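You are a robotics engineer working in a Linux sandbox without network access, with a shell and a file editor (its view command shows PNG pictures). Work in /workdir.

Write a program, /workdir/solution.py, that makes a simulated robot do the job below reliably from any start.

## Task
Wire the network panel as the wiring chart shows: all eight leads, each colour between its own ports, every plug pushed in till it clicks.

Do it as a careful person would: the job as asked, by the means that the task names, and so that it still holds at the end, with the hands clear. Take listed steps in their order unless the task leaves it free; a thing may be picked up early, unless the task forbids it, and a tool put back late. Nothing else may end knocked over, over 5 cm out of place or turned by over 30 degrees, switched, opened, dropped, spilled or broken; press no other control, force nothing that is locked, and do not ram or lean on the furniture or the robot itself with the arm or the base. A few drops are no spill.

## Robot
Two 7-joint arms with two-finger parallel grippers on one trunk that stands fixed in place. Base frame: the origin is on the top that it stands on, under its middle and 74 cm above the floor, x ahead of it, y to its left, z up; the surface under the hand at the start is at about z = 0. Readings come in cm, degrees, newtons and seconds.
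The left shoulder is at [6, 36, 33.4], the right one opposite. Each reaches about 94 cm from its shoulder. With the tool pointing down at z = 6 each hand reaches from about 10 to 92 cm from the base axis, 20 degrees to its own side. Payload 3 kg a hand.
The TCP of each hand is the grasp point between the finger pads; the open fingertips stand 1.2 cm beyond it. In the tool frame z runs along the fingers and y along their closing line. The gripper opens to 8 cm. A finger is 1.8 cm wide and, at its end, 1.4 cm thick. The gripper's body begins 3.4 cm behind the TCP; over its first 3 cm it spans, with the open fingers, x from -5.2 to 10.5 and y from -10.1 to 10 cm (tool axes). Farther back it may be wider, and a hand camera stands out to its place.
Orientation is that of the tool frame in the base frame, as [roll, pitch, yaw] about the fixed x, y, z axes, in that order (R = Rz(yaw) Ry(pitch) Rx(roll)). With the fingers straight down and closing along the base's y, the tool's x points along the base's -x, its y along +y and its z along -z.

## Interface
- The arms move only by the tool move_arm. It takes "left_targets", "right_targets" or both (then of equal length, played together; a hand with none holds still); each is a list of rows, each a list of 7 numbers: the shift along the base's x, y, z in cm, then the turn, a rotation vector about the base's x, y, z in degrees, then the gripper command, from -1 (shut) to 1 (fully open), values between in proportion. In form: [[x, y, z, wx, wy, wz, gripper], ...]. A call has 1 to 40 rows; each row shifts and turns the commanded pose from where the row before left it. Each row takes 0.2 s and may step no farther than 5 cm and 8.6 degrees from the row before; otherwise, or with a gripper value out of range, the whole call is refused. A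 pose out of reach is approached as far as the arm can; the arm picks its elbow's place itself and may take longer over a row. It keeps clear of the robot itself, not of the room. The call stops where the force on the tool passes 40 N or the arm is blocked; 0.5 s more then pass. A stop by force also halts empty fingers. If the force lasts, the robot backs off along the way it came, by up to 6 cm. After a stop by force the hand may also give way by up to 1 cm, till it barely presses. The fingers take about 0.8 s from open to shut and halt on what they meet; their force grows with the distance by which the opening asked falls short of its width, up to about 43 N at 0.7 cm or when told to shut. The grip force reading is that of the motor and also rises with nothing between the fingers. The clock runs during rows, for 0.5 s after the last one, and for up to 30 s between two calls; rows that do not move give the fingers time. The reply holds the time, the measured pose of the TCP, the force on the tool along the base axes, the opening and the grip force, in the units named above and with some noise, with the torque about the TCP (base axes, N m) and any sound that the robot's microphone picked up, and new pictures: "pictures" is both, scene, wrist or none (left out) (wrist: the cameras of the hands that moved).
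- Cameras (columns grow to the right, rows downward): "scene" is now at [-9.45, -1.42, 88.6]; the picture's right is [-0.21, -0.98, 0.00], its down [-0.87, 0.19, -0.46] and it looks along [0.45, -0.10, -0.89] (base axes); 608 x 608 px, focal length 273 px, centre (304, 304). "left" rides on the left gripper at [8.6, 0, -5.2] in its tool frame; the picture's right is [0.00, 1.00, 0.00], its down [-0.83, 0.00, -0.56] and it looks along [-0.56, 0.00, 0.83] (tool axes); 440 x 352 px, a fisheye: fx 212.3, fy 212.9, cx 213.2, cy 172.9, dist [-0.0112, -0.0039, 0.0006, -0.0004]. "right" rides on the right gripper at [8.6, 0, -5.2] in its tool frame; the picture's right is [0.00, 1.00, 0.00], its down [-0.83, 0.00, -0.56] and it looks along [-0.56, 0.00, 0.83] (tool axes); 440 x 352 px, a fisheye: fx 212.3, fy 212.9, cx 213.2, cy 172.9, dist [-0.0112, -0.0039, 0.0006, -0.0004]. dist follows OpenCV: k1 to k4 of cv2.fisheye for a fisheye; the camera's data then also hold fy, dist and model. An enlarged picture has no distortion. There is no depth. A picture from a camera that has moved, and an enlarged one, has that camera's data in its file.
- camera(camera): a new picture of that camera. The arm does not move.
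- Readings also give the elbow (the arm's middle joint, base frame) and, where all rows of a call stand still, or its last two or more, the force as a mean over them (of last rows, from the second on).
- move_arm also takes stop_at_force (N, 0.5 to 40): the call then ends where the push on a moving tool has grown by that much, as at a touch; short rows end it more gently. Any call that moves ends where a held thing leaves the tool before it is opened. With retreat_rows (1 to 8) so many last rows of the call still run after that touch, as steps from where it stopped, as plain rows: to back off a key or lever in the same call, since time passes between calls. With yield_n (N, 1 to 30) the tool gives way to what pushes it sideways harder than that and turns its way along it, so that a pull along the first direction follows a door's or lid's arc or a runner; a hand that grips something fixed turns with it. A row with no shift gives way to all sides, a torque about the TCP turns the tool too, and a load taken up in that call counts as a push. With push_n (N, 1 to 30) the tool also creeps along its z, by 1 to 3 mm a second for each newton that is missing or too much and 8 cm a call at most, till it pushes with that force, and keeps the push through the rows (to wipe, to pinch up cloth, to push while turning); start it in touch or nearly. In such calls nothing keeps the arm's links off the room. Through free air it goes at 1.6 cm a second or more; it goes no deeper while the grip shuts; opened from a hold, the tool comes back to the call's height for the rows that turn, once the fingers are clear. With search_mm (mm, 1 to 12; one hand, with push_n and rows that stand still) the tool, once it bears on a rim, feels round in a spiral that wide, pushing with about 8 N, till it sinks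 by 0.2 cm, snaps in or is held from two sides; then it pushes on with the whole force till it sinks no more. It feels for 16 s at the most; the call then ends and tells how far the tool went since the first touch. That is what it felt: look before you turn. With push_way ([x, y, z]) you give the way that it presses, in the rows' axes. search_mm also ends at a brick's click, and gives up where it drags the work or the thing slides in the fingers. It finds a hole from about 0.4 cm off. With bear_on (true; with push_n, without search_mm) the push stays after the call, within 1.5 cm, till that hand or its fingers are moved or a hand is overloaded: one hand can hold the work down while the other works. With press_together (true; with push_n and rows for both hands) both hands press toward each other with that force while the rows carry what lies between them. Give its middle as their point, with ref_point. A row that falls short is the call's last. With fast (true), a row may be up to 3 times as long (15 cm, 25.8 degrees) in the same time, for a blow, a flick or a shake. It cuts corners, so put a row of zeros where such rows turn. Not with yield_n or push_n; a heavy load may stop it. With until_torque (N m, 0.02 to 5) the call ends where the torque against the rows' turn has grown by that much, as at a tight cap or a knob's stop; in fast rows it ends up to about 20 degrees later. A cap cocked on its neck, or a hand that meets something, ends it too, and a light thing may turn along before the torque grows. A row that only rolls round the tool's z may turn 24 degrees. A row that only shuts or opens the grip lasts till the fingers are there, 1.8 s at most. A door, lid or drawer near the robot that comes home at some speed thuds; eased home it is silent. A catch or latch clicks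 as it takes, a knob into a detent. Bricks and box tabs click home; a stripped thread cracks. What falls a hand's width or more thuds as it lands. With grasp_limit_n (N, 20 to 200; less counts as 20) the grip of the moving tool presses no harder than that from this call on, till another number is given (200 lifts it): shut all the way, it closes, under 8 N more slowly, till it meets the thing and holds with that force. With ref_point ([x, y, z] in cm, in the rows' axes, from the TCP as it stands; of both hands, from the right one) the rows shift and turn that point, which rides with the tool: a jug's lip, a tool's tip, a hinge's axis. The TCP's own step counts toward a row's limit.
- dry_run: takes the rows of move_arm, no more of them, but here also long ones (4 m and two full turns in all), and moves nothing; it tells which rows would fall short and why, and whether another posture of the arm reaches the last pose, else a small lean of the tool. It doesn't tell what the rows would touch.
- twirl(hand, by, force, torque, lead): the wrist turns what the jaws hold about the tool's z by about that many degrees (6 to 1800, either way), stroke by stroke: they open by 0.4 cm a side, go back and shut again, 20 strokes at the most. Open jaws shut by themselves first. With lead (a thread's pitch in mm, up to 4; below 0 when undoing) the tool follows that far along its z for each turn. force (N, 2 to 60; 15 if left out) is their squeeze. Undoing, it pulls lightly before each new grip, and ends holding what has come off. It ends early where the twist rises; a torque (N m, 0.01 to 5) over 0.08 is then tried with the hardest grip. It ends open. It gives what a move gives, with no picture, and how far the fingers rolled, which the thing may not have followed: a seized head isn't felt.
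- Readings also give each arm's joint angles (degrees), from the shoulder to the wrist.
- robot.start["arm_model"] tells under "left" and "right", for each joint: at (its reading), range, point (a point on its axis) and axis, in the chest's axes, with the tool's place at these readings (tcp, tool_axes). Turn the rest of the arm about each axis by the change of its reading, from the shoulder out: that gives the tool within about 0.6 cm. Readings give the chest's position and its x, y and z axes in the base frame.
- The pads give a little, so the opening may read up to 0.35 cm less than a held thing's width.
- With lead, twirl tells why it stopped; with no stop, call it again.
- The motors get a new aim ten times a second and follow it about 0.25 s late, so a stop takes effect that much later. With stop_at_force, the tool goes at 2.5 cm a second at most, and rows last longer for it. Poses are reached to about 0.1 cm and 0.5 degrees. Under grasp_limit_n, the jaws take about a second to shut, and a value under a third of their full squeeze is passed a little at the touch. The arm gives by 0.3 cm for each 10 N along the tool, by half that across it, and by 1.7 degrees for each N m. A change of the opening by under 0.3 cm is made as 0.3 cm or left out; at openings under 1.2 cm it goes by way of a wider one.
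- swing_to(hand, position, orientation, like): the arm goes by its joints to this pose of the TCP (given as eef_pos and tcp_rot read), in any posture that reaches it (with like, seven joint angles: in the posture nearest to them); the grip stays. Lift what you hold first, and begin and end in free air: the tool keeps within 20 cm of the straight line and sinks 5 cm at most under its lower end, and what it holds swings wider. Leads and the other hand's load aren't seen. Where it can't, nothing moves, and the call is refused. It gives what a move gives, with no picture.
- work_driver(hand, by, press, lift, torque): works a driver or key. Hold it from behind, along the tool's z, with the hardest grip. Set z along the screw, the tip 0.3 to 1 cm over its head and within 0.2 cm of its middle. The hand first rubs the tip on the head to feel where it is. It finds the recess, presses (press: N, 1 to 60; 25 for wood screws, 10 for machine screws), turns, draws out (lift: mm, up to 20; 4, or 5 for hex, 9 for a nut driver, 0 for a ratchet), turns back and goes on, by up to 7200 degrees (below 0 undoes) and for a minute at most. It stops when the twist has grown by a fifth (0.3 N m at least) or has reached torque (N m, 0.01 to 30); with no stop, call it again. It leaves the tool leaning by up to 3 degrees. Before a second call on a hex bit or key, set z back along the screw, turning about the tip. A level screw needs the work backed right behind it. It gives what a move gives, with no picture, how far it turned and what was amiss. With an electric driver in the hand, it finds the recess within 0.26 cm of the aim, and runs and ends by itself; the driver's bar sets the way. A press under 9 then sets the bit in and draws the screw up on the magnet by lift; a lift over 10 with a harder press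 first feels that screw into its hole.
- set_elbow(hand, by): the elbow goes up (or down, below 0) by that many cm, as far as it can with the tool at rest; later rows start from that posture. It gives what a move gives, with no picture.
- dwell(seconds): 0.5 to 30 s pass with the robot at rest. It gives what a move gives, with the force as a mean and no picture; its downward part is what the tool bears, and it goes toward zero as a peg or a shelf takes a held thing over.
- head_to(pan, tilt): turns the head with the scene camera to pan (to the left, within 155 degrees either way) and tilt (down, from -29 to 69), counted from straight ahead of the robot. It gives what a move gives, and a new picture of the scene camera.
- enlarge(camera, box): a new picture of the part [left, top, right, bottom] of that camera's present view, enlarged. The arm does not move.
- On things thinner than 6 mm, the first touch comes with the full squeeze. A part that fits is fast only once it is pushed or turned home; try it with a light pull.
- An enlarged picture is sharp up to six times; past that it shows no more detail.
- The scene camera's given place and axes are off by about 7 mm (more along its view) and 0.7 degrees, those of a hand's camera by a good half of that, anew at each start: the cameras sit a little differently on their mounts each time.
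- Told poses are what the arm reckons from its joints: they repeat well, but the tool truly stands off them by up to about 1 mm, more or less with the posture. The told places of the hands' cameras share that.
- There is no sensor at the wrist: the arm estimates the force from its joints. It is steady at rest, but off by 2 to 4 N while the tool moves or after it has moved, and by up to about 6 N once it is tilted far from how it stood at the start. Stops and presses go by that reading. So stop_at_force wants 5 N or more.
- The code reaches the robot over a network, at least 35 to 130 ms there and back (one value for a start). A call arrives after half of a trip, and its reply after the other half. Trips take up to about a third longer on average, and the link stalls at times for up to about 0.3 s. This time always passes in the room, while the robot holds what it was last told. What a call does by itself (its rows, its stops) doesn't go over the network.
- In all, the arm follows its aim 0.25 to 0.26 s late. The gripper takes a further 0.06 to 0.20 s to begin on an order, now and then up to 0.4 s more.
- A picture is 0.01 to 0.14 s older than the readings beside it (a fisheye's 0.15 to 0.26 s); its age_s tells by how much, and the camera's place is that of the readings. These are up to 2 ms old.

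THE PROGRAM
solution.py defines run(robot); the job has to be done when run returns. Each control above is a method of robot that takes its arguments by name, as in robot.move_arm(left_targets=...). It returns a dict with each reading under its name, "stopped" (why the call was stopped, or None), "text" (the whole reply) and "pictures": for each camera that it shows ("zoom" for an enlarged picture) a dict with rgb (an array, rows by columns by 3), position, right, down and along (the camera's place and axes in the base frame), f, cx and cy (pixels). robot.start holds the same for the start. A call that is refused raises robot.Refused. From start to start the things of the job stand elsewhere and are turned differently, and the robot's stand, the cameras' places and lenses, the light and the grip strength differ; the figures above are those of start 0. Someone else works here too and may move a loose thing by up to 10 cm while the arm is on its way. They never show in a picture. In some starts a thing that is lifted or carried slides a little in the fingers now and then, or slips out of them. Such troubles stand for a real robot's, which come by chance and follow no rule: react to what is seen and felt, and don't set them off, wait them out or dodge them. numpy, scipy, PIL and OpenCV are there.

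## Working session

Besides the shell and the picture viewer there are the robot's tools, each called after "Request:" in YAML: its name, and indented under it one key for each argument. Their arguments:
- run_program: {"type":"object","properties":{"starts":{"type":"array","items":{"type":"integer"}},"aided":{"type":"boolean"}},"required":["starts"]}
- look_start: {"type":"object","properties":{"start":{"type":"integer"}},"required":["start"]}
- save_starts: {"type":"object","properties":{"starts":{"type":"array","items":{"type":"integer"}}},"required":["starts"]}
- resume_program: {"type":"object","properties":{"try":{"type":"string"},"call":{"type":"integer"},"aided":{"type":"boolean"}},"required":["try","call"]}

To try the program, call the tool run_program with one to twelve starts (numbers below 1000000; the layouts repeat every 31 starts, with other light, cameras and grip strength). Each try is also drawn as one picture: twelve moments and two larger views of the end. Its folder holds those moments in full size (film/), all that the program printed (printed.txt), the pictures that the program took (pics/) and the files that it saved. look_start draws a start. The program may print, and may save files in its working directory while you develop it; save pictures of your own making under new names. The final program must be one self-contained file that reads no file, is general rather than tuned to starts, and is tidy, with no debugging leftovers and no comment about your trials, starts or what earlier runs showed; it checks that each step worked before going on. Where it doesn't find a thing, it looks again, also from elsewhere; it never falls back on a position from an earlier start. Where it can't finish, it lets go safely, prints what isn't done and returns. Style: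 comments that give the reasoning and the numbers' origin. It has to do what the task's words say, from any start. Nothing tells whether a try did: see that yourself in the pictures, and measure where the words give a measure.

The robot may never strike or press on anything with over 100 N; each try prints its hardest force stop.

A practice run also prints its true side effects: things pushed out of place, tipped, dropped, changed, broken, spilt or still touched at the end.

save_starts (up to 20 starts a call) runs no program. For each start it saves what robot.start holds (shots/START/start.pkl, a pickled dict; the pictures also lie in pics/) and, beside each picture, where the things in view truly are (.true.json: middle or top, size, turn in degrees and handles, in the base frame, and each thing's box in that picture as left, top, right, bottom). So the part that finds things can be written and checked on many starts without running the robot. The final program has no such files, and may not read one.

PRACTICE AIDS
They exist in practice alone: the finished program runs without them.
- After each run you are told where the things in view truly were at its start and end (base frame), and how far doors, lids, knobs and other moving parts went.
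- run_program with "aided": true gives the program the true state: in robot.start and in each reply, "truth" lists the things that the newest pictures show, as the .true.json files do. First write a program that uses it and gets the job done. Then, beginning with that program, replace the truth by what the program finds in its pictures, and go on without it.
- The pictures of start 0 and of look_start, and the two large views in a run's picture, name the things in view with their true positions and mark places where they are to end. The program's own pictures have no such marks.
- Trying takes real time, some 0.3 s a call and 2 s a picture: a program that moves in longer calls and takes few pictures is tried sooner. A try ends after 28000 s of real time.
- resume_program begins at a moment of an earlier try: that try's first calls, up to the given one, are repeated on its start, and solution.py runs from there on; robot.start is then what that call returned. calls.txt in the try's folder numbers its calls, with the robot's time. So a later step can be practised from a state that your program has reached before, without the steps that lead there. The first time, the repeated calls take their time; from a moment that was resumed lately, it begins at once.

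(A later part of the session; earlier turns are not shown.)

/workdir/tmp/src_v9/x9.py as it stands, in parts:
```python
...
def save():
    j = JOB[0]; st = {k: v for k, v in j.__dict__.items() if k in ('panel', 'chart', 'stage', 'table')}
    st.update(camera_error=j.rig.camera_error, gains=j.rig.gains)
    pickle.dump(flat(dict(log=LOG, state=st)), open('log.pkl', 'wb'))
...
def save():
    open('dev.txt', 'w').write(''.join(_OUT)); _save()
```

Request:
run_program:
  starts: [20,21,22,23,24,25,26,27,28,29,30]

```text
start 20: the program ran to its end; ended at 861 s after 537 calls; force stops 0; side effects: none; picture: runs/056_start20/film.png
truly, at the start (base frame, cm): yellow network lead middle [39.3, 24.2, 0.2]; yellow network plug middle [27.0, 23.9, 0.7], turned -87.0 degrees; yellow network plug middle [51.7, 25.0, 0.7], turned -87.0 degrees; white usb lead middle [31.4, 27.1, 0.2]; white usb plug middle [19.2, 26.8, 0.5], turned -88.0 degrees; white usb plug middle [43.5, 27.4, 0.5], turned -88.0 degrees; black power lead middle [39.2, 32.1, 0.2]; black power plug middle [27.0, 32.3, 0.6], turned -91.0 degrees; black power plug middle [51.4, 31.9, 0.6], turned -91.0 degrees; black power lead middle [45.7, 37.7, 0.2]; black power plug middle [33.6, 39.7, 0.6], turned -100.0 degrees; black power plug middle [57.7, 35.6, 0.6], turned -100.0 degrees; blue network lead middle [34.4, -28.0, 0.2]; blue network plug middle [22.1, -28.9, 0.7], turned -86.0 degrees; blue network plug middle [46.8, -27.2, 0.7], turned -86.0 degrees; green network lead middle [34.1, -33.0, 0.2]
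truly, at the end (base frame, cm): yellow network lead middle [27.6, 7.4, 9.1]; yellow network plug middle [24.4, 0.2, 4.6], turned 97.0 degrees; yellow network plug middle [33.8, 14.6, 4.5], turned -82.0 degrees; white usb lead middle [21.3, 8.0, 10.7]; white usb plug middle [24.0, 3.5, 4.7], turned 97.0 degrees; white usb plug middle [22.9, 11.4, 4.7], turned -82.0 degrees; black power lead middle [29.6, -9.4, 9.5]; black power plug middle [26.6, -16.0, 4.8], turned 130.0 degrees; black power plug middle [36.2, -3.5, 4.7], turned -117.0 degrees; black power lead middle [28.7, 0.0, 9.1]; black power plug middle [24.9, -3.3, 4.7], turned 130.0 degrees; black power plug middle [35.7, 0.0, 4.7], turned -117.0 degrees; blue network lead middle [30.3, -12.8, 8.9]; blue network plug middle [25.4, -6.7, 4.5], turned 98.0 degrees; blue network plug middle [38.2, -18.1, 4.5], turned -83.0 degrees; green network lead middle [24.4, -15.6, 10.7]
all eight leads are plugged in

start 21: the program ran to its end; ended at 917 s after 547 calls; force stops 0; side effects: none; picture: runs/056_start21/film.png
truly, at the start (base frame, cm): yellow network lead middle [39.1, 21.5, 0.2]; yellow network plug middle [26.6, 21.6, 0.7], turned -90.0 degrees; yellow network plug middle [51.4, 21.4, 0.7], turned -90.0 degrees; white usb lead middle [35.8, 25.0, 0.2]; white usb plug middle [23.6, 24.9, 0.5], turned -90.0 degrees; white usb plug middle [48.0, 25.0, 0.5], turned -90.0 degrees; black power lead middle [38.8, 35.2, 0.2]; black power plug middle [26.7, 38.7, 0.6], turned -103.0 degrees; black power plug middle [50.8, 31.9, 0.6], turned -101.0 degrees; black power lead middle [39.1, 35.0, 0.4]; black power plug middle [26.9, 33.3, 0.6], turned -83.0 degrees; black power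 plug middle [51.1, 36.4, 0.6], turned -84.0 degrees; blue network lead middle [36.3, -26.5, 0.2]; blue network plug middle [23.9, -27.5, 0.7], turned -85.0 degrees; blue network plug middle [48.6, -25.4, 0.7], turned -85.0 degrees; green network lead middle [41.6, -31.7, 0.2]
truly, at the end (base frame, cm): yellow network lead middle [35.9, 8.2, 9.0]; yellow network plug middle [31.5, 1.6, 4.5], turned 87.0 degrees; yellow network plug middle [43.3, 14.1, 4.5], turned -91.0 degrees; white usb lead middle [29.9, 9.8, 10.8]; white usb plug middle [31.6, 4.9, 4.7], turned 86.0 degrees; white usb plug middle [32.0, 12.9, 4.7], turned -92.0 degrees; black power lead middle [35.8, 0.0, 9.6]; black power plug middle [31.3, -1.8, 4.7], turned 73.0 degrees; black power plug middle [42.6, -0.6, 4.7], turned -78.0 degrees; black power lead middle [34.7, -8.7, 9.3]; black power plug middle [30.7, -14.7, 4.7], turned 99.0 degrees; black power plug middle [42.3, -4.2, 4.7], turned -130.0 degrees; blue network lead middle [35.0, -12.2, 8.9]; blue network plug middle [31.1, -5.2, 4.5], turned 88.0 degrees; blue network plug middle [41.7, -18.8, 4.6], turned -93.0 degrees; green network lead middle [28.6, -13.9, 10.4]
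black lead: the plug sits badly in the fingers
all eight leads are plugged in

start 22: the program ran to its end; ended at 837 s after 520 calls; force stops 0; side effects: none; picture: runs/056_start22/film.png
truly, at the start (base frame, cm): yellow network lead middle [33.2, 22.0, 0.2]; yellow network plug middle [20.8, 21.7, 0.7], turned -88.0 degrees; yellow network plug middle [45.6, 22.4, 0.7], turned -87.0 degrees; white usb lead middle [38.1, 27.0, 0.2]; white usb plug middle [25.9, 27.3, 0.5], turned -91.0 degrees; white usb plug middle [50.3, 26.5, 0.5], turned -92.0 degrees; black power lead middle [29.9, 33.0, 0.2]; black power plug middle [17.6, 33.2, 0.6], turned -91.0 degrees; black power plug middle [42.0, 32.8, 0.6], turned -91.0 degrees; black power lead middle [47.5, 35.1, 0.2]; black power plug middle [35.3, 36.7, 0.6], turned -98.0 degrees; black power plug middle [59.6, 33.4, 0.6], turned -98.0 degrees; blue network lead middle [31.0, -28.6, 0.2]; blue network plug middle [18.6, -27.6, 0.7], turned -95.0 degrees; blue network plug middle [43.3, -29.7, 0.7], turned -95.0 degrees; green network lead middle [48.3, -33.1, 0.2]
truly, at the end (base frame, cm): yellow network lead middle [36.6, 7.7, 9.0]; yellow network plug middle [32.2, 1.0, 4.5], turned 87.0 degrees; yellow network plug middle [44.0, 13.5, 4.5], turned -92.0 degrees; white usb lead middle [30.5, 9.2, 10.7]; white usb plug middle [32.4, 4.3, 4.8], turned 87.0 degrees; white usb plug middle [32.7, 12.3, 4.7], turned -93.0 degrees; black power lead middle [41.4, 7.2, 10.7]; black power plug middle [43.5, 2.4, 4.7], turned 121.0 degrees; black power plug middle [43.7, 9.7, 4.7], turned -130.0 degrees; black power lead middle [36.5, -0.1, 9.8]; black power plug middle [32.0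, -2.5, 4.7], turned 121.0 degrees; black power plug middle [43.3, -1.1, 4.7], turned -128.0 degrees; blue network lead middle [35.6, -12.9, 8.9]; blue network plug middle [31.9, -5.9, 4.5], turned 88.0 degrees; blue network plug middle [42.5, -19.4, 4.5], turned -93.0 degrees; green network lead middle [29.4, -14.7, 10.5]
all eight leads are plugged in

start 23: the program ran to its end; ended at 880 s after 550 calls; force stops 0; side effects: none; picture: runs/056_start23/film.png
truly, at the start (base frame, cm): yellow network lead middle [27.1, 20.7, 0.2]; yellow network plug middle [14.7, 21.3, 0.7], turned -93.0 degrees; yellow network plug middle [39.5, 20.1, 0.7], turned -93.0 degrees; white usb lead middle [42.0, 26.4, 0.2]; white usb plug middle [29.9, 27.7, 0.5], turned -96.0 degrees; white usb plug middle [54.1, 25.1, 0.5], turned -96.0 degrees; black power lead middle [30.1, 32.3, 0.7]; black power plug middle [18.3, 35.3, 0.6], turned -102.0 degrees; black power plug middle [42.2, 30.3, 0.6], turned -102.0 degrees; black power lead middle [38.2, 33.6, 0.2]; black power plug middle [26.0, 34.1, 0.6], turned -92.0 degrees; black power plug middle [50.4, 33.1, 0.6], turned -92.0 degrees; blue network lead middle [44.3, -28.4, 0.2]; blue network plug middle [31.9, -28.7, 0.7], turned -89.0 degrees; blue network plug middle [56.7, -28.2, 0.7], turned -89.0 degrees; green network lead middle [28.5, -31.4, 0.2]
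truly, at the end (base frame, cm): yellow network lead middle [29.5, 6.1, 9.0]; yellow network plug middle [25.1, -0.4, 4.5], turned 87.0 degrees; yellow network plug middle [36.9, 12.1, 4.5], turned -92.0 degrees; white usb lead middle [23.1, 7.8, 10.5]; white usb plug middle [25.7, 11.0, 4.7], turned 87.0 degrees; white usb plug middle [25.3, 3.0, 4.7], turned -94.0 degrees; black power lead middle [28.6, -10.1, 9.4]; black power plug middle [24.3, -16.7, 4.7], turned 135.0 degrees; black power plug middle [36.0, -6.2, 4.7], turned -172.0 degrees; black power lead middle [29.3, -1.2, 9.0]; black power plug middle [25.0, -3.8, 4.7], turned 121.0 degrees; black power plug middle [36.2, -2.5, 4.7], turned -128.0 degrees; blue network lead middle [28.6, -14.2, 8.7]; blue network plug middle [35.3, -20.8, 4.5], turned 87.0 degrees; blue network plug middle [24.8, -7.2, 4.5], turned -92.0 degrees; green network lead middle [22.3, -15.9, 10.5]
black lead: the plug sits badly in the fingers
all eight leads are plugged in

start 24: the program ran to its end; ended at 1565 s after 976 calls; force stops 0; side effects: none; picture: runs/056_start24/film.png
truly, at the start (base frame, cm): yellow network lead middle [42.8, 3.5, 0.2]; yellow network plug middle [30.3, 2.6, 0.7], turned -86.0 degrees; yellow network plug middle [55.1, 4.4, 0.7], turned -86.0 degrees; white usb lead middle [46.3, 7.3, 0.2]; white usb plug middle [34.3, 6.2, 0.5], turned -81.0 degrees; white usb plug middle [58.4, 9.8, 0.5], turned -81.0 degrees; black power lead middle [35.2, 10.5, 0.2]; black power plug middle [47.4, 10.8, 0.6], turned -89.0 degrees; black power lead middle [25.6, 19.1, 0.2]; black power plug middle [13.5, 21.1, 0.6], turned -100.0 degrees; black power plug middle [37.6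, 16.9, 0.6], turned -100.0 degrees; blue network lead middle [35.4, -48.6, 0.2]; blue network plug middle [23.0, -48.5, 0.7], turned -90.0 degrees; blue network plug middle [47.7, -48.7, 0.7], turned -90.0 degrees; green network lead middle [40.9, -53.4, 0.2]; green network plug middle [28.6, -54.3, 0.7], turned -86.0 degrees
truly, at the end (base frame, cm): yellow network lead middle [36.3, -13.9, 9.1]; yellow network plug middle [31.4, -20.1, 4.5], turned 84.0 degrees; yellow network plug middle [43.8, -8.2, 4.7], turned -95.0 degrees; white usb lead middle [30.0, -15.6, 9.3]; white usb plug middle [31.8, -16.6, 4.8], turned 85.0 degrees; white usb plug middle [32.5, -8.8, 4.7], turned -94.0 degrees; black power lead middle [35.6, -21.3, 9.3]; black power plug middle [31.1, -23.6, 4.7], turned 118.0 degrees; black power plug middle [42.4, -22.8, 4.7], turned -129.0 degrees; black power lead middle [34.4, -30.7, 9.7]; black power plug middle [29.9, -36.4, 4.7], turned 115.0 degrees; black power plug middle [42.0, -26.4, 4.7], turned -130.0 degrees; blue network lead middle [34.2, -34.1, 9.0]; blue network plug middle [30.8, -27.0, 4.5], turned 86.0 degrees; blue network plug middle [40.6, -41.0, 4.5], turned -96.0 degrees; green network lead middle [27.1, -35.6, 10.2]
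green lead: the plug sits badly in the fingers
black lead: a hand fell short of its aim
black lead: a hand fell short of its aim
black lead: a hand fell short of its aim
black lead: a hand fell short of its aim
black lead: a hand fell short of its aim
black lead: a hand fell short of its aim
black lead: a hand fell short of its aim
black lead: a hand fell short of its aim
black lead: a hand fell short of its aim
black lead: a hand fell short of its aim
black lead: a hand fell short of its aim
black lead: a hand fell short of its aim
black lead: a hand fell short of its aim
black lead: a hand fell short of its aim
black lead: a hand fell short of its aim
black lead: a hand fell short of its aim
black lead: a hand fell short of its aim
black lead: a hand fell short of its aim
black lead: a hand fell short of its aim
black lead: a hand fell short of its aim
black lead: a hand fell short of its aim
black lead: a hand fell short of its aim
black lead: a hand fell short of its aim
black lead: a hand fell short of its aim
black lead: a hand fell short of its aim
black lead: a hand fell short of its aim
black lead: a hand fell short of its aim
black lead: a hand fell short of its aim
black lead: a hand fell short of its aim
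black lead: a hand fell short of its aim
not plugged in: SUPPLY D

start 25: the program ran to its end; ended at 880 s after 528 calls; force stops 0; side effects: none; picture: runs/056_start25/film.png
truly, at the start (base frame, cm): yellow network lead middle [38.1, 11.9, 0.2]; yellow network plug middle [25.6, 11.6, 0.7], turned -88.0 degrees; yellow network plug middle [50.4, 12.3, 0.7], turned -88.0 degrees; white usb lead middle [46.4, 15.1, 0.2]; white usb plug middle [34.2, 16.0, 0.5], turned -94.0 degrees; white usb plug middle [58.6, 14.2, 0.5], turned -94.0 degrees; black power lead middle [36.0, 20.6, 0.2]; black power plug middle [23.8, 19.8, 0.6], turned -86.0 degrees; black power plug middle [48.2, 21.3, 0.6], turned -86.0 degrees; black power lead middle [35.9, 28.6, 0.2]; black power plug middle [23.8, 30.7, 0.6], turned -100.0 degrees; black power plug middle [47.9, 26.6, 0.6], turned -100.0 degrees; blue network lead middle [43.5, -38.7, 0.2]; blue network plug middle [31.1, -38.5, 0.7], turned -91.0 degrees; blue network plug middle [55.9, -38.8, 0.7], turned -91.0 degrees; green network lead middle [45.1, -42.4, 0.2]
truly, at the end (base frame, cm): yellow network lead middle [30.9, -2.8, 9.1]; yellow network plug middle [27.2, -9.7, 4.5], turned 92.0 degrees; yellow network plug middle [37.8, 3.9, 4.5], turned -87.0 degrees; white usb lead middle [24.7, -1.6, 10.8]; white usb plug middle [26.7, 1.7, 4.7], turned 93.0 degrees; white usb plug middle [27.0, -6.3, 4.7], turned -88.0 degrees; black power lead middle [31.4, -19.6, 9.4]; black power plug middle [27.9, -26.0, 4.7], turned 125.0 degrees; black power plug middle [38.6, -14.4, 4.7], turned -124.0 degrees; black power lead middle [31.4, -10.3, 9.4]; black power plug middle [27.3, -13.1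, 4.7], turned 103.0 degrees; black power plug middle [38.4, -10.8, 4.7], turned -126.0 degrees; blue network lead middle [31.9, -23.1, 8.9]; blue network plug middle [27.5, -16.5, 4.5], turned 93.0 degrees; blue network plug middle [39.2, -29.1, 4.5], turned -88.0 degrees; green network lead middle [25.3, -25.6, 10.3]
all eight leads are plugged in

start 26: the program ran to its end; ended at 897 s after 534 calls; force stops 0; side effects: none; picture: runs/056_start26/film.png
truly, at the start (base frame, cm): yellow network lead middle [39.9, 23.1, 0.5]; yellow network plug middle [27.7, 23.1, 0.7], turned -85.0 degrees; yellow network plug middle [52.4, 25.3, 0.7], turned -85.0 degrees; white usb lead middle [33.8, 25.1, 0.2]; white usb plug middle [21.5, 25.5, 0.5], turned -92.0 degrees; white usb plug middle [45.9, 24.7, 0.5], turned -92.0 degrees; black power lead middle [37.6, 29.4, 0.2]; black power plug middle [25.3, 29.7, 0.6], turned -91.0 degrees; black power plug middle [49.8, 29.1, 0.6], turned -91.0 degrees; black power lead middle [40.9, 37.9, 0.2]; black power plug middle [28.7, 39.2, 0.6], turned -97.0 degrees; black power plug middle [53.0, 36.4, 0.6], turned -97.0 degrees; blue network lead middle [33.3, -27.9, 0.2]; blue network plug middle [20.9, -27.1, 0.7], turned -94.0 degrees; blue network plug middle [45.6, -28.7, 0.7], turned -94.0 degrees; green network lead middle [42.5, -34.8, 0.2]
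truly, at the end (base frame, cm): yellow network lead middle [35.0, 7.0, 8.8]; yellow network plug middle [30.2, 0.8, 4.5], turned 85.0 degrees; yellow network plug middle [42.6, 12.7, 4.5], turned -95.0 degrees; white usb lead middle [28.9, 8.7, 10.7]; white usb plug middle [30.6, 4.0, 4.8], turned 84.0 degrees; white usb plug middle [31.3, 12.1, 4.7], turned -95.0 degrees; black power lead middle [33.0, -9.7, 9.4]; black power plug middle [28.7, -15.5, 4.7], turned 119.0 degrees; black power plug middle [40.9, -5.5, 4.7], turned -132.0 degrees; black power lead middle [34.3, -0.4, 9.2]; black power plug middle [29.9, -2.7, 4.8], turned 118.0 degrees; black power plug middle [41.2, -1.9, 4.7], turned -131.0 degrees; blue network lead middle [33.1, -13.3, 9.0]; blue network plug middle [29.6, -6.1, 4.7], turned 85.0 degrees; blue network plug middle [39.5, -20.2, 4.5], turned -95.0 degrees; green network lead middle [26.8, -14.7, 10.5]
all eight leads are plugged in

start 27: the program ran to its end; ended at 919 s after 564 calls; force stops 0; side effects: none; picture: runs/056_start27/film.png
truly, at the start (base frame, cm): yellow network lead middle [27.9, 23.5, 0.2]; yellow network plug middle [15.9, 26.8, 0.7], turned -105.0 degrees; yellow network plug middle [39.8, 20.2, 0.7], turned -105.0 degrees; white usb lead middle [39.0, 28.7, 0.2]; white usb plug middle [27.0, 28.2, 0.5], turned -83.0 degrees; white usb plug middle [51.2, 31.1, 0.5], turned -83.0 degrees; black power lead middle [45.8, 32.8, 0.2]; black power plug middle [33.8, 30.2, 0.6], turned -79.0 degrees; black power plug middle [57.8, 35.3, 0.6], turned -78.0 degrees; black power lead middle [31.4, 32.7, 0.2]; black power plug middle [19.3, 30.8, 0.6], turned -82.0 degrees; black power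 plug middle [43.5, 34.4, 0.6], turned -82.0 degrees; blue network lead middle [29.1, -26.1, 0.3]; blue network plug middle [17.1, -22.8, 0.7], turned -105.0 degrees; blue network plug middle [41.0, -29.4, 0.7], turned -105.0 degrees; green network lead middle [47.3, -30.0, 0.2]
truly, at the end (base frame, cm): yellow network lead middle [38.6, 5.9, 7.4]; yellow network plug middle [34.4, -0.6, 4.5], turned 88.0 degrees; yellow network plug middle [45.9, 12.2, 4.5], turned -91.0 degrees; white usb lead middle [32.6, 7.8, 10.4]; white usb plug middle [34.5, 2.8, 4.7], turned 88.0 degrees; white usb plug middle [34.7, 10.9, 4.7], turned -92.0 degrees; black power lead middle [38.4, -2.6, 8.4]; black power plug middle [34.3, -4.0, 4.7], turned 117.0 degrees; black power plug middle [45.6, -2.4, 4.7], turned -96.0 degrees; black power lead middle [44.2, 6.1, 10.7]; black power plug middle [45.6, 1.1, 4.7], turned 67.0 degrees; black power plug middle [45.8, 8.4, 4.7], turned -74.0 degrees; blue network lead middle [38.1, -13.8, 7.7]; blue network plug middle [34.2, -7.4, 4.6], turned 88.0 degrees; blue network plug middle [45.0, -20.8, 4.5], turned -91.0 degrees; green network lead middle [31.8, -16.0, 10.0]
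all eight leads are plugged in

start 28: the program ran to its end; ended at 1644 s after 1169 calls; force stops 0; side effects: none; picture: runs/056_start28/film.png
truly, at the start (base frame, cm): yellow network lead middle [33.9, 23.4, 0.4]; yellow network plug middle [21.6, 22.5, 0.7], turned -82.0 degrees; yellow network plug middle [46.0, 22.2, 0.7], turned -101.0 degrees; white usb lead middle [41.6, 25.8, 0.4]; white usb plug middle [30.0, 26.5, 0.6], turned -94.0 degrees; white usb plug middle [53.3, 25.1, 0.5], turned -94.0 degrees; black power lead middle [38.5, 30.9, 0.2]; black power plug middle [26.2, 30.7, 0.6], turned -89.0 degrees; black power plug middle [50.7, 31.1, 0.6], turned -89.0 degrees; black power lead middle [45.7, 36.8, 0.2]; black power plug middle [34.0, 33.2, 0.6], turned -73.0 degrees; black power plug middle [57.4, 40.2, 0.6], turned -73.0 degrees; blue network lead middle [26.8, -24.0, 0.3]; blue network plug middle [14.5, -22.7, 0.7], turned -96.0 degrees; blue network plug middle [39.1, -25.3, 0.7], turned -96.0 degrees; green network lead middle [43.5, -31.3, 0.2]
truly, at the end (base frame, cm): yellow network lead middle [29.7, 10.3, 6.1]; yellow network plug middle [28.6, 1.6, 4.6], turned 90.0 degrees; yellow network plug middle [36.6, 17.0, 4.2], turned 98.0 degrees; white usb lead middle [45.2, -6.0, 2.3]; white usb plug middle [34.9, -6.7, 4.5], turned 111.0 degrees; white usb plug middle [49.3, 0.8, 0.5], turned 168.0 degrees; black power lead middle [32.5, -8.5, 9.5]; black power plug middle [28.7, -14.7, 4.7], turned 124.0 degrees; black power plug middle [39.7, -3.6, 4.7], turned -129.0 degrees; black power lead middle [32.8, 0.8, 9.3]; black power plug middle [28.6, -1.9, 4.8], turned 123.0 degrees; black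 power plug middle [39.7, 0.0, 4.7], turned -125.0 degrees; blue network lead middle [32.6, -12.1, 8.9]; blue network plug middle [28.6, -5.3, 4.5], turned 90.0 degrees; blue network plug middle [39.8, -18.3, 4.5], turned -90.0 degrees; green network lead middle [26.1, -14.1, 10.4]
white lead: the plug sits badly in the fingers
white lead: no plug was seen hanging still
white lead: no plug was seen hanging still
white lead: no plug was seen hanging still
white lead: it does not lie where it seemed to
white lead: there is no room to grip it
white lead: it does not lie where it seemed to
white lead: it does not lie where it seemed to
white lead: it does not lie where it seemed to
white lead: the fingers closed to 0.66 cm
white lead: it does not lie where it seemed to
white lead: there is no room to grip it
white lead: the fingers closed to 0.0 cm
white lead: it does not lie where it seemed to
white lead: it does not lie where it seemed to
white lead: it does not lie where it seemed to
white lead: it does not lie where it seemed to
white lead: it does not lie where it seemed to
white lead: it does not lie where it seemed to
white lead: it does not lie where it seemed to
white lead: it does not lie where it seemed to
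white lead: there is no room to grip it
white lead: the fingers closed to 0.0 cm
white lead: it does not lie where it seemed to
white lead: it does not lie where it seemed to
white lead: it does not lie where it seemed to
white lead: it does not lie where it seemed to
white lead: it does not lie where it seemed to
white lead: it does not lie where it seemed to
white lead: it does not lie where it seemed to
green lead: stopped in row 8 (right hand): the held thing left the tool; the commanded pose is now the measured one
yellow lead: a hand fell short of its aim
yellow lead: the plug could only be gripped askew
the plug has come out of MODEM LAN
yellow lead: the plug could only be gripped askew
the plug has come out of MODEM LAN
the plug has come out of MODEM LAN
not plugged in: MODEM LAN, THERMOSTAT USB, ROUTER USB

start 29: the program ran to its end; ended at 913 s after 540 calls; force stops 0; side effects: none; picture: runs/056_start29/film.png
truly, at the start (base frame, cm): yellow network lead middle [34.3, 11.1, 0.2]; yellow network plug middle [22.1, 12.6, 0.7], turned -94.0 degrees; yellow network plug middle [46.8, 10.8, 0.7], turned -94.0 degrees; white usb lead middle [47.9, 14.0, 0.2]; white usb plug middle [35.6, 13.7, 0.5], turned -90.0 degrees; white usb plug middle [60.0, 13.8, 0.5], turned -90.0 degrees; black power lead middle [31.5, 22.1, 0.2]; black power plug middle [43.7, 22.3, 0.6], turned -89.0 degrees; black power lead middle [36.1, 29.4, 0.2]; black power plug middle [23.9, 28.4, 0.6], turned -86.0 degrees; black power plug middle [48.3, 30.3, 0.6], turned -86.0 degrees; blue network lead middle [29.5, -35.2, 0.2]; blue network plug middle [17.9, -30.0, 0.7], turned -109.0 degrees; blue network plug middle [41.3, -38.1, 0.7], turned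 -109.0 degrees; green network lead middle [40.2, -39.8, 0.2]; green network plug middle [27.8, -40.3, 0.7], turned -88.0 degrees
truly, at the end (base frame, cm): yellow network lead middle [34.6, -3.3, 9.1]; yellow network plug middle [42.0, 2.6, 4.5], turned 89.0 degrees; yellow network plug middle [30.3, -10.0, 4.5], turned -93.0 degrees; white usb lead middle [28.6, -1.9, 10.7]; white usb plug middle [30.8, 1.4, 4.7], turned 88.0 degrees; white usb plug middle [30.5, -6.6, 4.7], turned -93.0 degrees; black power lead middle [33.7, -20.3, 9.5]; black power plug middle [29.7, -26.3, 4.7], turned 123.0 degrees; black power plug middle [41.3, -15.6, 4.7], turned -129.0 degrees; black power lead middle [34.6, -10.9, 9.2]; black power plug middle [30.2, -13.4, 4.7], turned 121.0 degrees; black power plug middle [41.4, -12.0, 4.7], turned -129.0 degrees; blue network lead middle [33.8, -23.8, 8.9]; blue network plug middle [30.1, -16.8, 4.5], turned 88.0 degrees; blue network plug middle [40.8, -30.3, 4.5], turned -92.0 degrees; green network lead middle [27.5, -25.6, 10.6]
all eight leads are plugged in

start 30: the program ran to its end; ended at 873 s after 536 calls; force stops 0; side effects: none; picture: runs/056_start30/film.png
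truly, at the start (base frame, cm): yellow network lead middle [42.5, 11.1, 0.2]; yellow network plug middle [30.1, 11.9, 0.7], turned -94.0 degrees; yellow network plug middle [54.9, 10.2, 0.7], turned -94.0 degrees; white usb lead middle [38.8, 17.4, 0.2]; white usb plug middle [26.7, 16.6, 0.5], turned -85.0 degrees; white usb plug middle [51.0, 18.7, 0.5], turned -85.0 degrees; black power lead middle [27.2, 19.0, 0.2]; black power plug middle [15.0, 16.4, 0.6], turned -82.0 degrees; black power plug middle [39.1, 19.8, 0.6], turned -82.0 degrees; black power lead middle [29.8, 28.4, 0.2]; black power plug middle [18.0, 24.9, 0.6], turned -74.0 degrees; black power plug middle [41.5, 31.8, 0.6], turned -74.0 degrees; blue network lead middle [35.8, -37.1, 0.2]; blue network plug middle [23.4, -37.1, 0.7], turned -90.0 degrees; blue network plug middle [48.2, -37.0, 0.7], turned -90.0 degrees; green network lead middle [25.3, -45.0, 0.2]
truly, at the end (base frame, cm): yellow network lead middle [38.5, -4.2, 9.3]; yellow network plug middle [33.3, -9.9, 4.5], turned 84.0 degrees; yellow network plug middle [45.6, 2.2, 4.5], turned -95.0 degrees; white usb lead middle [32.2, -1.6, 10.8]; white usb plug middle [33.6, -6.5, 4.7], turned 84.0 degrees; white usb plug middle [34.3, 1.5, 4.7], turned -95.0 degrees; black power lead middle [36.2, -20.2, 9.5]; black power plug middle [31.9, -26.1, 4.7], turned 74.0 degrees; black power plug middle [44.0, -16.0, 4.7], turned -118.0 degrees; black power lead middle [37.4, -10.9, 9.3]; black power plug middle [33.0, -13.3, 4.7], turned 118.0 degrees; black power plug middle [44.3, -12.4, 4.7], turned -130.0 degrees; blue network lead middle [36.2, -23.7, 8.9]; blue network plug middle [32.7, -16.7, 4.5], turned 85.0 degrees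; blue network plug middle [42.7, -30.6, 4.5], turned -95.0 degrees; green network lead middle [30.1, -25.3, 10.9]
all eight leads are plugged in
```

```bash
cd /workdir; ls runs/056_start24 | head; ls runs/056_start24/pics | wc -l; sed -n 480,620p runs/056_start24/calls.txt | cut -c1-170
```

```text
calls.txt
film
film.png
pics
printed.txt
solution.py
486
480 761.6 s move_arm
481 763.6 s move_arm
482 766.1 s dwell
483 768.1 s move_arm
484 768.1 s enlarge
485 771.1 s move_arm
486 771.1 s enlarge
487 772.7 s move_arm
488 772.8 s enlarge
489 773.7 s dry_run
490 775.6 s move_arm
491 777.8 s move_arm
492 779.8 s move_arm
493 782.3 s move_arm
494 782.4 s enlarge
495 783.4 s set_elbow
496 783.4 s dry_run
497 788.6 s move_arm
498 788.6 s enlarge
499 789.0 s enlarge
500 790.3 s move_arm
501 792.5 s move_arm
502 794.2 s move_arm
503 795.2 s move_arm
504 800.1 s move_arm
505 804.1 s move_arm
506 804.1 s enlarge
507 804.4 s enlarge
508 805.7 s move_arm
509 807.9 s move_arm
510 810.0 s move_arm
511 811.8 s move_arm
512 812.7 s move_arm
513 817.5 s move_arm
514 817.6 s enlarge
515 817.7 s enlarge
516 817.9 s enlarge
517 818.0 s enlarge
518 818.4 s dry_run
519 818.5 s dry_run
520 818.5 s dry_run
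521 818.6 s dry_run
522 822.3 s move_arm
523 822.4 s enlarge
524 823.8 s move_arm
525 826.7 s move_arm
526 828.3 s move_arm
527 828.3 s dry_run
528 828.4 s dry_run
529 831.9 s move_arm
530 837.2 s move_arm
531 839.7 s dwell
532 841.1 s move_arm
533 841.1 s enlarge
534 843.3 s move_arm
535 843.3 s enlarge
536 844.9 s move_arm
537 845.0 s enlarge
538 845.8 s dry_run
539 847.6 s move_arm
540 849.5 s move_arm
541 851.4 s move_arm
542 853.5 s move_arm
543 853.6 s enlarge
544 855.7 s move_arm
545 857.5 s move_arm
546 858.8 s move_arm
547 860.8 s move_arm
548 863.3 s dwell
549 865.2 s move_arm
550 865.3 s enlarge
551 869.4 s move_arm
552 869.4 s enlarge
553 871.0 s move_arm
554 871.1 s enlarge
555 872.0 s dry_run
556 874.0 s move_arm
557 876.1 s move_arm
558 877.9 s move_arm
559 880.4 s move_arm
560 880.5 s enlarge
561 881.6 s set_elbow
562 881.6 s dry_run
563 887.0 s move_arm
564 887.1 s enlarge
565 887.4 s enlarge
566 888.8 s move_arm
567 891.0 s move_arm
568 893.2 s move_arm
569 895.0 s move_arm
570 895.9 s move_arm
571 900.6 s move_arm
572 904.1 s move_arm
573 905.4 s dwell
574 905.5 s enlarge
575 906.5 s move_arm
576 907.9 s dwell
577 907.9 s enlarge
578 908.9 s move_arm
579 910.3 s dwell
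580 910.3 s enlarge
581 911.3 s move_arm
582 912.7 s dwell
583 912.7 s enlarge
584 914.1 s move_arm
585 915.2 s move_arm
586 916.0 s move_arm
587 916.9 s move_arm
588 920.8 s swing_to
589 925.5 s move_arm
590 926.9 s move_arm
591 928.4 s move_arm
592 930.2 s move_arm
593 930.2 s dry_run
594 933.6 s move_arm
595 938.3 s move_arm
596 940.9 s dwell
597 942.2 s move_arm
598 942.3 s enlarge
599 945.8 s move_arm
600 945.8 s enlarge
601 947.4 s move_arm
602 947.4 s enlarge
603 948.5 s dry_run
604 951.9 s move_arm
605 953.6 s move_arm
606 955.6 s move_arm
607 957.3 s move_arm
608 960.1 s move_arm
609 960.1 s enlarge
610 961.8 s set_elbow
611 962.6 s set_elbow
612 962.7 s dry_run
613 968.0 s move_arm
614 968.1 s enlarge
615 968.4 s enlarge
616 969.8 s move_arm
617 971.9 s move_arm
618 974.1 s move_arm
619 975.9 s move_arm
620 976.8 s move_arm
```

View /workdir/runs/056_start24/film.png

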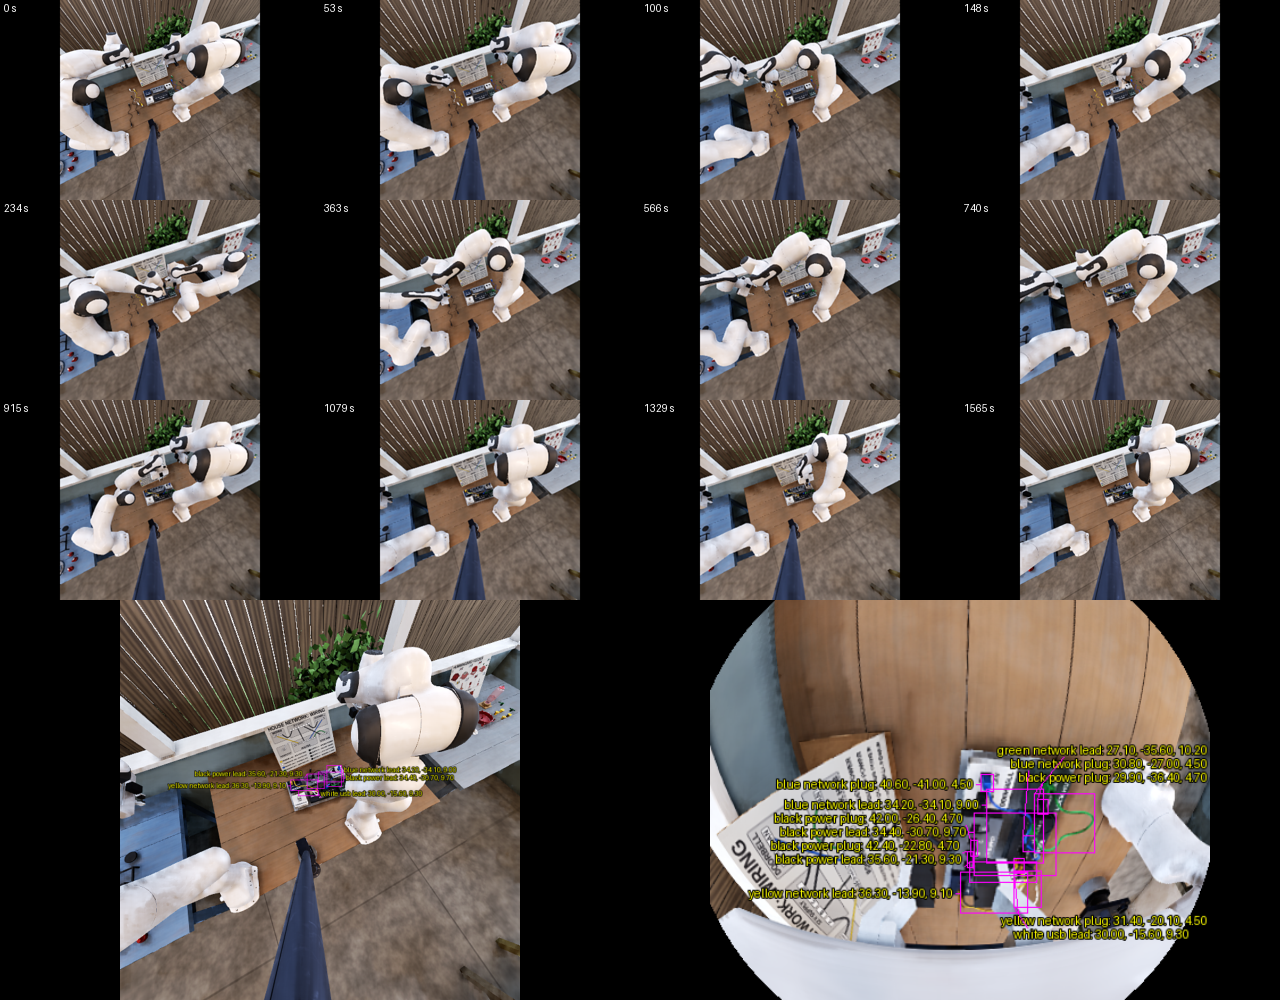

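View /workdir/runs/056_start28/film.png

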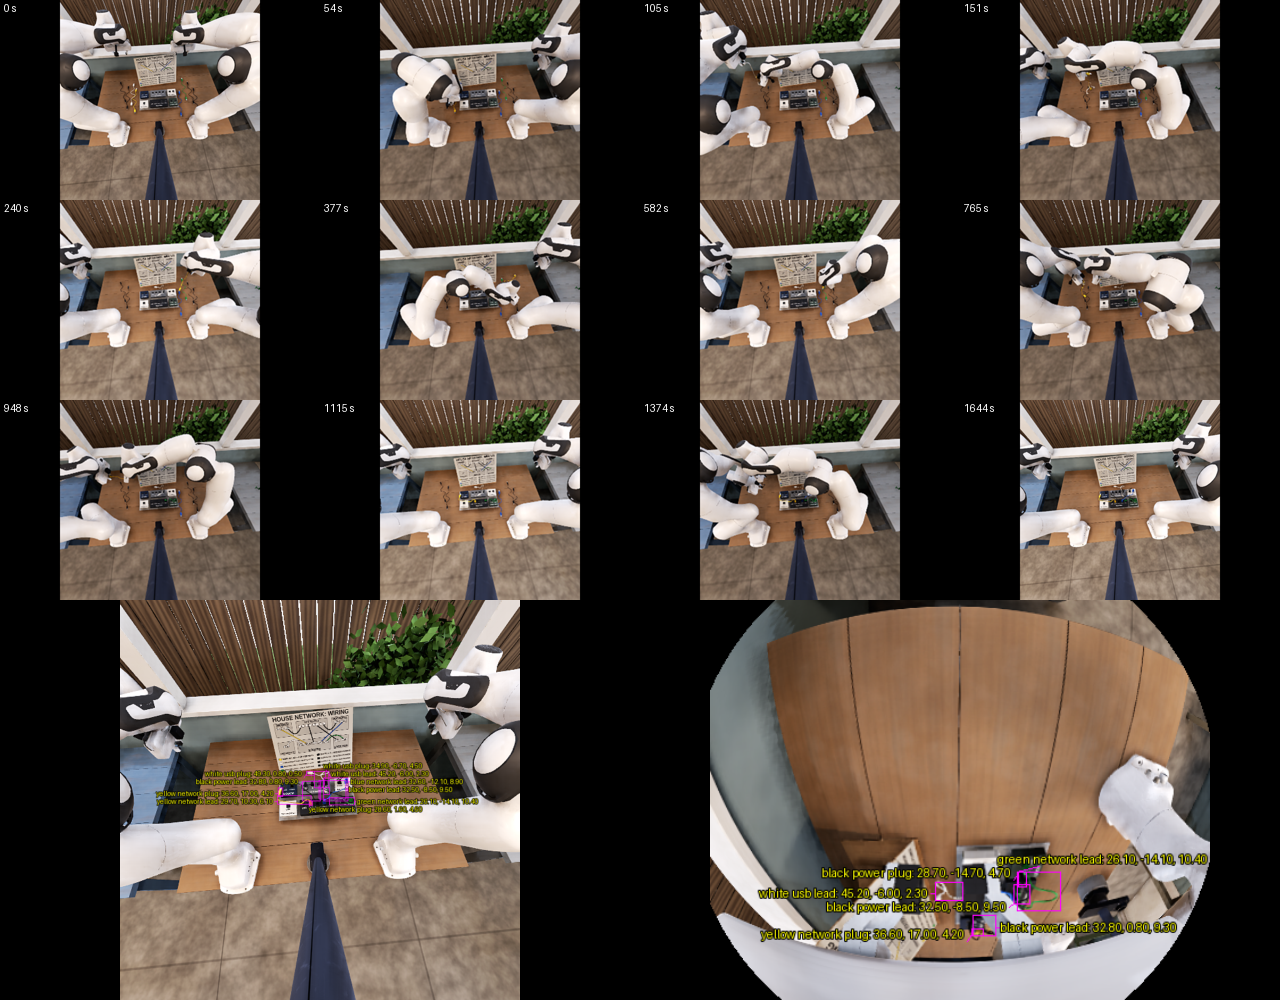

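```bash
cd /workdir && ls runs/056_start28/pics | head -8; ls runs/056_start28/film; cat runs/056_start28/pics/$(ls runs/056_start28/pics | sed -n 9p) | head -c 600; echo; sed -n 620,700p runs/056_start24/calls.txt | awk '{printf "%s %s %s; ", $1,$2,$4}'; echo; echo; sed -n 28,260p runs/056_start28/calls.txt | awk '{printf "%s %s %s; ", $1,$2,substr($4,1,3)}'
```

```text
000_left.json
000_left.png
000_right.json
000_right.png
000_scene.json
000_scene.png
002_zoom.json
002_zoom.png
00_0s.png
01_54s.png
02_105s.png
03_151s.png
04_240s.png
05_377s.png
06_582s.png
07_765s.png
08_948s.png
09_1115s.png
10_1374s.png
11_1644s.png
{"position": [-9.44, -0.62, 88.51], "right": [-0.094, -0.9956, 0.0], "down": [-0.8927, 0.0843, -0.4428], "along": [0.4408, -0.0416, -0.8966], "f": 1168.5, "cx": 327.1, "cy": 335.4, "age_s": 0.018}
620 976.8 move_arm; 621 981.5 move_arm; 622 984.8 move_arm; 623 986.2 dwell; 624 986.2 enlarge; 625 987.2 move_arm; 626 988.6 dwell; 627 988.6 enlarge; 628 989.6 move_arm; 629 991.0 dwell; 630 991.0 enlarge; 631 992.0 move_arm; 632 993.4 dwell; 633 993.4 enlarge; 634 994.8 move_arm; 635 995.9 move_arm; 636 996.7 move_arm; 637 1000.5 move_arm; 638 1004.4 swing_to; 639 1009.2 move_arm; 640 1010.5 move_arm; 641 1011.9 move_arm; 642 1013.6 move_arm; 643 1013.7 dry_run; 644 1017.0 move_arm; 645 1021.8 move_arm; 646 1024.3 dwell; 647 1026.3 move_arm; 648 1026.3 enlarge; 649 1029.2 move_arm; 650 1029.2 enlarge; 651 1030.8 move_arm; 652 1030.9 enlarge; 653 1031.8 dry_run; 654 1034.9 move_arm; 655 1036.9 move_arm; 656 1038.8 move_arm; 657 1040.6 move_arm; 658 1043.3 move_arm; 659 1043.4 enlarge; 660 1044.7 set_elbow; 661 1045.5 set_elbow; 662 1045.6 dry_run; 663 1050.9 move_arm; 664 1051.0 enlarge; 665 1051.3 enlarge; 666 1052.6 move_arm; 667 1054.8 move_arm; 668 1056.9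 move_arm; 669 1058.7 move_arm; 670 1059.6 move_arm; 671 1064.4 move_arm; 672 1067.6 move_arm; 673 1069.0 dwell; 674 1069.0 enlarge; 675 1070.0 move_arm; 676 1071.4 dwell; 677 1071.4 enlarge; 678 1072.8 move_arm; 679 1073.9 move_arm; 680 1074.7 move_arm; 681 1075.4 move_arm; 682 1079.3 swing_to; 683 1079.4 enlarge; 684 1079.5 enlarge; 685 1084.5 move_arm; 686 1085.8 move_arm; 687 1087.4 move_arm; 688 1089.1 move_arm; 689 1089.2 dry_run; 690 1092.5 move_arm; 691 1097.3 move_arm; 692 1099.8 dwell; 693 1102.3 move_arm; 694 1102.3 enlarge; 695 1104.8 move_arm; 696 1104.9 enlarge; 697 1106.5 move_arm; 698 1106.5 enlarge; 699 1107.5 dry_run; 700 1110.9 move_arm; 

28 43.1 enl; 29 43.2 enl; 30 43.6 dry; 31 47.8 mov; 32 47.9 enl; 33 49.5 mov; 34 52.3 mov; 35 53.6 mov; 36 53.7 dry; 37 58.1 mov; 38 63.5 mov; 39 66.1 dwe; 40 68.0 mov; 41 68.1 enl; 42 71.1 mov; 43 71.1 enl; 44 72.7 mov; 45 72.8 enl; 46 76.3 dwe; 47 78.8 mov; 48 78.9 enl; 49 81.9 mov; 50 81.9 enl; 51 83.5 mov; 52 83.6 enl; 53 84.7 dry; 54 86.8 mov; 55 88.0 mov; 56 90.5 dwe; 57 93.1 mov; 58 93.2 enl; 59 96.1 mov; 60 96.2 enl; 61 97.8 mov; 62 97.8 enl; 63 99.0 dry; 64 100.6 mov; 65 102.6 mov; 66 104.5 mov; 67 107.1 mov; 68 107.2 enl; 69 108.8 dwe; 70 108.9 enl; 71 111.0 mov; 72 112.7 mov; 73 114.1 mov; 74 116.0 mov; 75 118.6 dwe; 76 120.0 mov; 77 120.0 enl; 78 123.9 mov; 79 124.0 enl; 80 125.5 mov; 81 125.6 enl; 82 129.6 dwe; 83 131.6 mov; 84 131.7 enl; 85 134.1 mov; 86 134.2 enl; 87 135.6 mov; 88 135.6 enl; 89 139.4 dwe; 90 141.3 mov; 91 141.4 enl; 92 143.7 mov; 93 143.7 enl; 94 145.3 mov; 95 145.4 enl; 96 148.0 dwe; 97 151.2 mov; 98 153.3 swi; 99 153.3 enl; 100 155.6 mov; 101 158.1 dwe; 102 159.5 mov; 103 159.6 enl; 104 163.0 mov; 105 163.1 enl; 106 164.6 mov; 107 164.7 enl; 108 168.4 dwe; 109 170.4 mov; 110 170.4 enl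; 111 172.9 mov; 112 173.0 enl; 113 174.3 mov; 114 174.4 enl; 115 178.2 dwe; 116 180.4 mov; 117 180.4 enl; 118 182.9 mov; 119 183.0 enl; 120 184.3 mov; 121 184.4 enl; 122 186.9 dwe; 123 190.6 mov; 124 192.7 swi; 125 192.8 enl; 126 195.0 mov; 127 197.6 dwe; 128 198.9 mov; 129 199.0 enl; 130 202.4 mov; 131 202.5 enl; 132 204.1 mov; 133 204.2 enl; 134 207.8 dwe; 135 209.8 mov; 136 209.8 enl; 137 212.3 mov; 138 212.3 enl; 139 213.9 mov; 140 214.0 enl; 141 217.7 dwe; 142 219.9 mov; 143 220.0 enl; 144 222.6 mov; 145 222.7 enl; 146 224.3 mov; 147 224.3 enl; 148 226.9 dwe; 149 230.0 mov; 150 232.2 swi; 151 232.3 enl; 152 232.4 dry; 153 235.0 mov; 154 239.8 mov; 155 243.9 mov; 156 245.3 mov; 157 249.4 mov; 158 249.5 enl; 159 249.6 enl; 160 249.9 enl; 161 250.0 enl; 162 250.1 enl; 163 250.1 enl; 164 250.8 dry; 165 256.2 mov; 166 256.3 enl; 167 257.6 dwe; 168 263.2 mov; 169 263.3 enl; 170 263.4 enl; 171 263.4 enl; 172 263.8 enl; 173 263.8 enl; 174 263.9 enl; 175 264.0 enl; 176 264.7 dry; 177 270.1 mov; 178 270.1 enl; 179 271.5 dwe; 180 277.0 mov; 181 277.1 enl; 182 277.2 enl; 183 277.3 enl; 184 277.6 enl; 185 277.7 enl; 186 277.8 enl; 187 277.9 enl; 188 278.6 dry; 189 284.5 mov; 190 284.6 enl; 191 286.0 dwe; 192 292.0 mov; 193 292.0 enl; 194 292.1 enl; 195 292.2 enl; 196 292.5 enl; 197 292.6 enl; 198 292.7 enl; 199 292.7 enl; 200 293.5 dry; 201 297.3 mov; 202 297.3 enl; 203 298.7 dwe; 204 302.7 mov; 205 302.7 enl; 206 302.9 enl; 207 302.9 enl; 208 303.3 enl; 209 303.4 enl; 210 303.5 enl; 211 303.5 enl; 212 304.3 dry; 213 304.4 dry; 214 304.5 dry; 215 310.2 mov; 216 310.3 enl; 217 311.7 dwe; 218 313.3 mov; 219 314.0 mov; 220 317.3 swi; 221 317.4 enl; 222 317.5 enl; 223 317.6 enl; 224 318.0 enl; 225 318.1 enl; 226 318.1 enl; 227 318.2 enl; 228 319.0 dry; 229 322.7 mov; 230 322.8 enl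; 231 324.2 mov; 232 326.9 mov; 233 328.2 mov; 234 329.6 dwe; 235 331.4 mov; 236 335.6 mov; 237 335.6 enl; 238 335.7 enl; 239 335.9 enl; 240 336.2 enl; 241 336.3 enl; 242 336.6 enl; 243 336.7 enl; 244 336.8 enl; 245 336.8 enl; 246 337.6 dry; 247 343.0 mov; 248 343.0 enl; 249 344.4 dwe; 250 349.8 mov; 251 349.9 enl; 252 350.0 enl; 253 350.1 enl; 254 350.4 enl; 255 350.4 enl; 256 350.5 enl; 257 350.6 enl; 258 351.3 dry; 259 356.7 mov; 260 356.8 enl; 
```

```bash
cd /workdir && cat > tmp/sh.py <<'E'
import sys,glob
from PIL import Image,ImageDraw
run=glob.glob(f'/workdir/runs/{sys.argv[1]}*')[0]; cols=int(sys.argv[2]); cell=int(sys.argv[3]); ns=sys.argv[4:]
rows=-(-len(ns)//cols); S=Image.new('RGB',(cols*cell,rows*cell))
for k,n in enumerate(ns):
    f=glob.glob(f'{run}/pics/{int(n):03d}_*.png')
    if not f: continue
    im=Image.open(f[0]).convert('RGB'); im.thumbnail((cell,cell)); ImageDraw.Draw(im).text((3,3),n,fill=(255,0,0))
    S.paste(im,((k%cols)*cell,(k//cols)*cell))
S.save('/workdir/tmp/a.png')
E
python tmp/sh.py 056_start28 5 380 28 32 41 45 58 62 68 70 77 81 99 103 107 125 129 133 151 159 162 166; cp tmp/a.png tmp/a28.png
python tmp/sh.py 056_start24 4 380 564 565 574 583 614 624 633 674 683 684 734 744
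```

```text
(no output)
```

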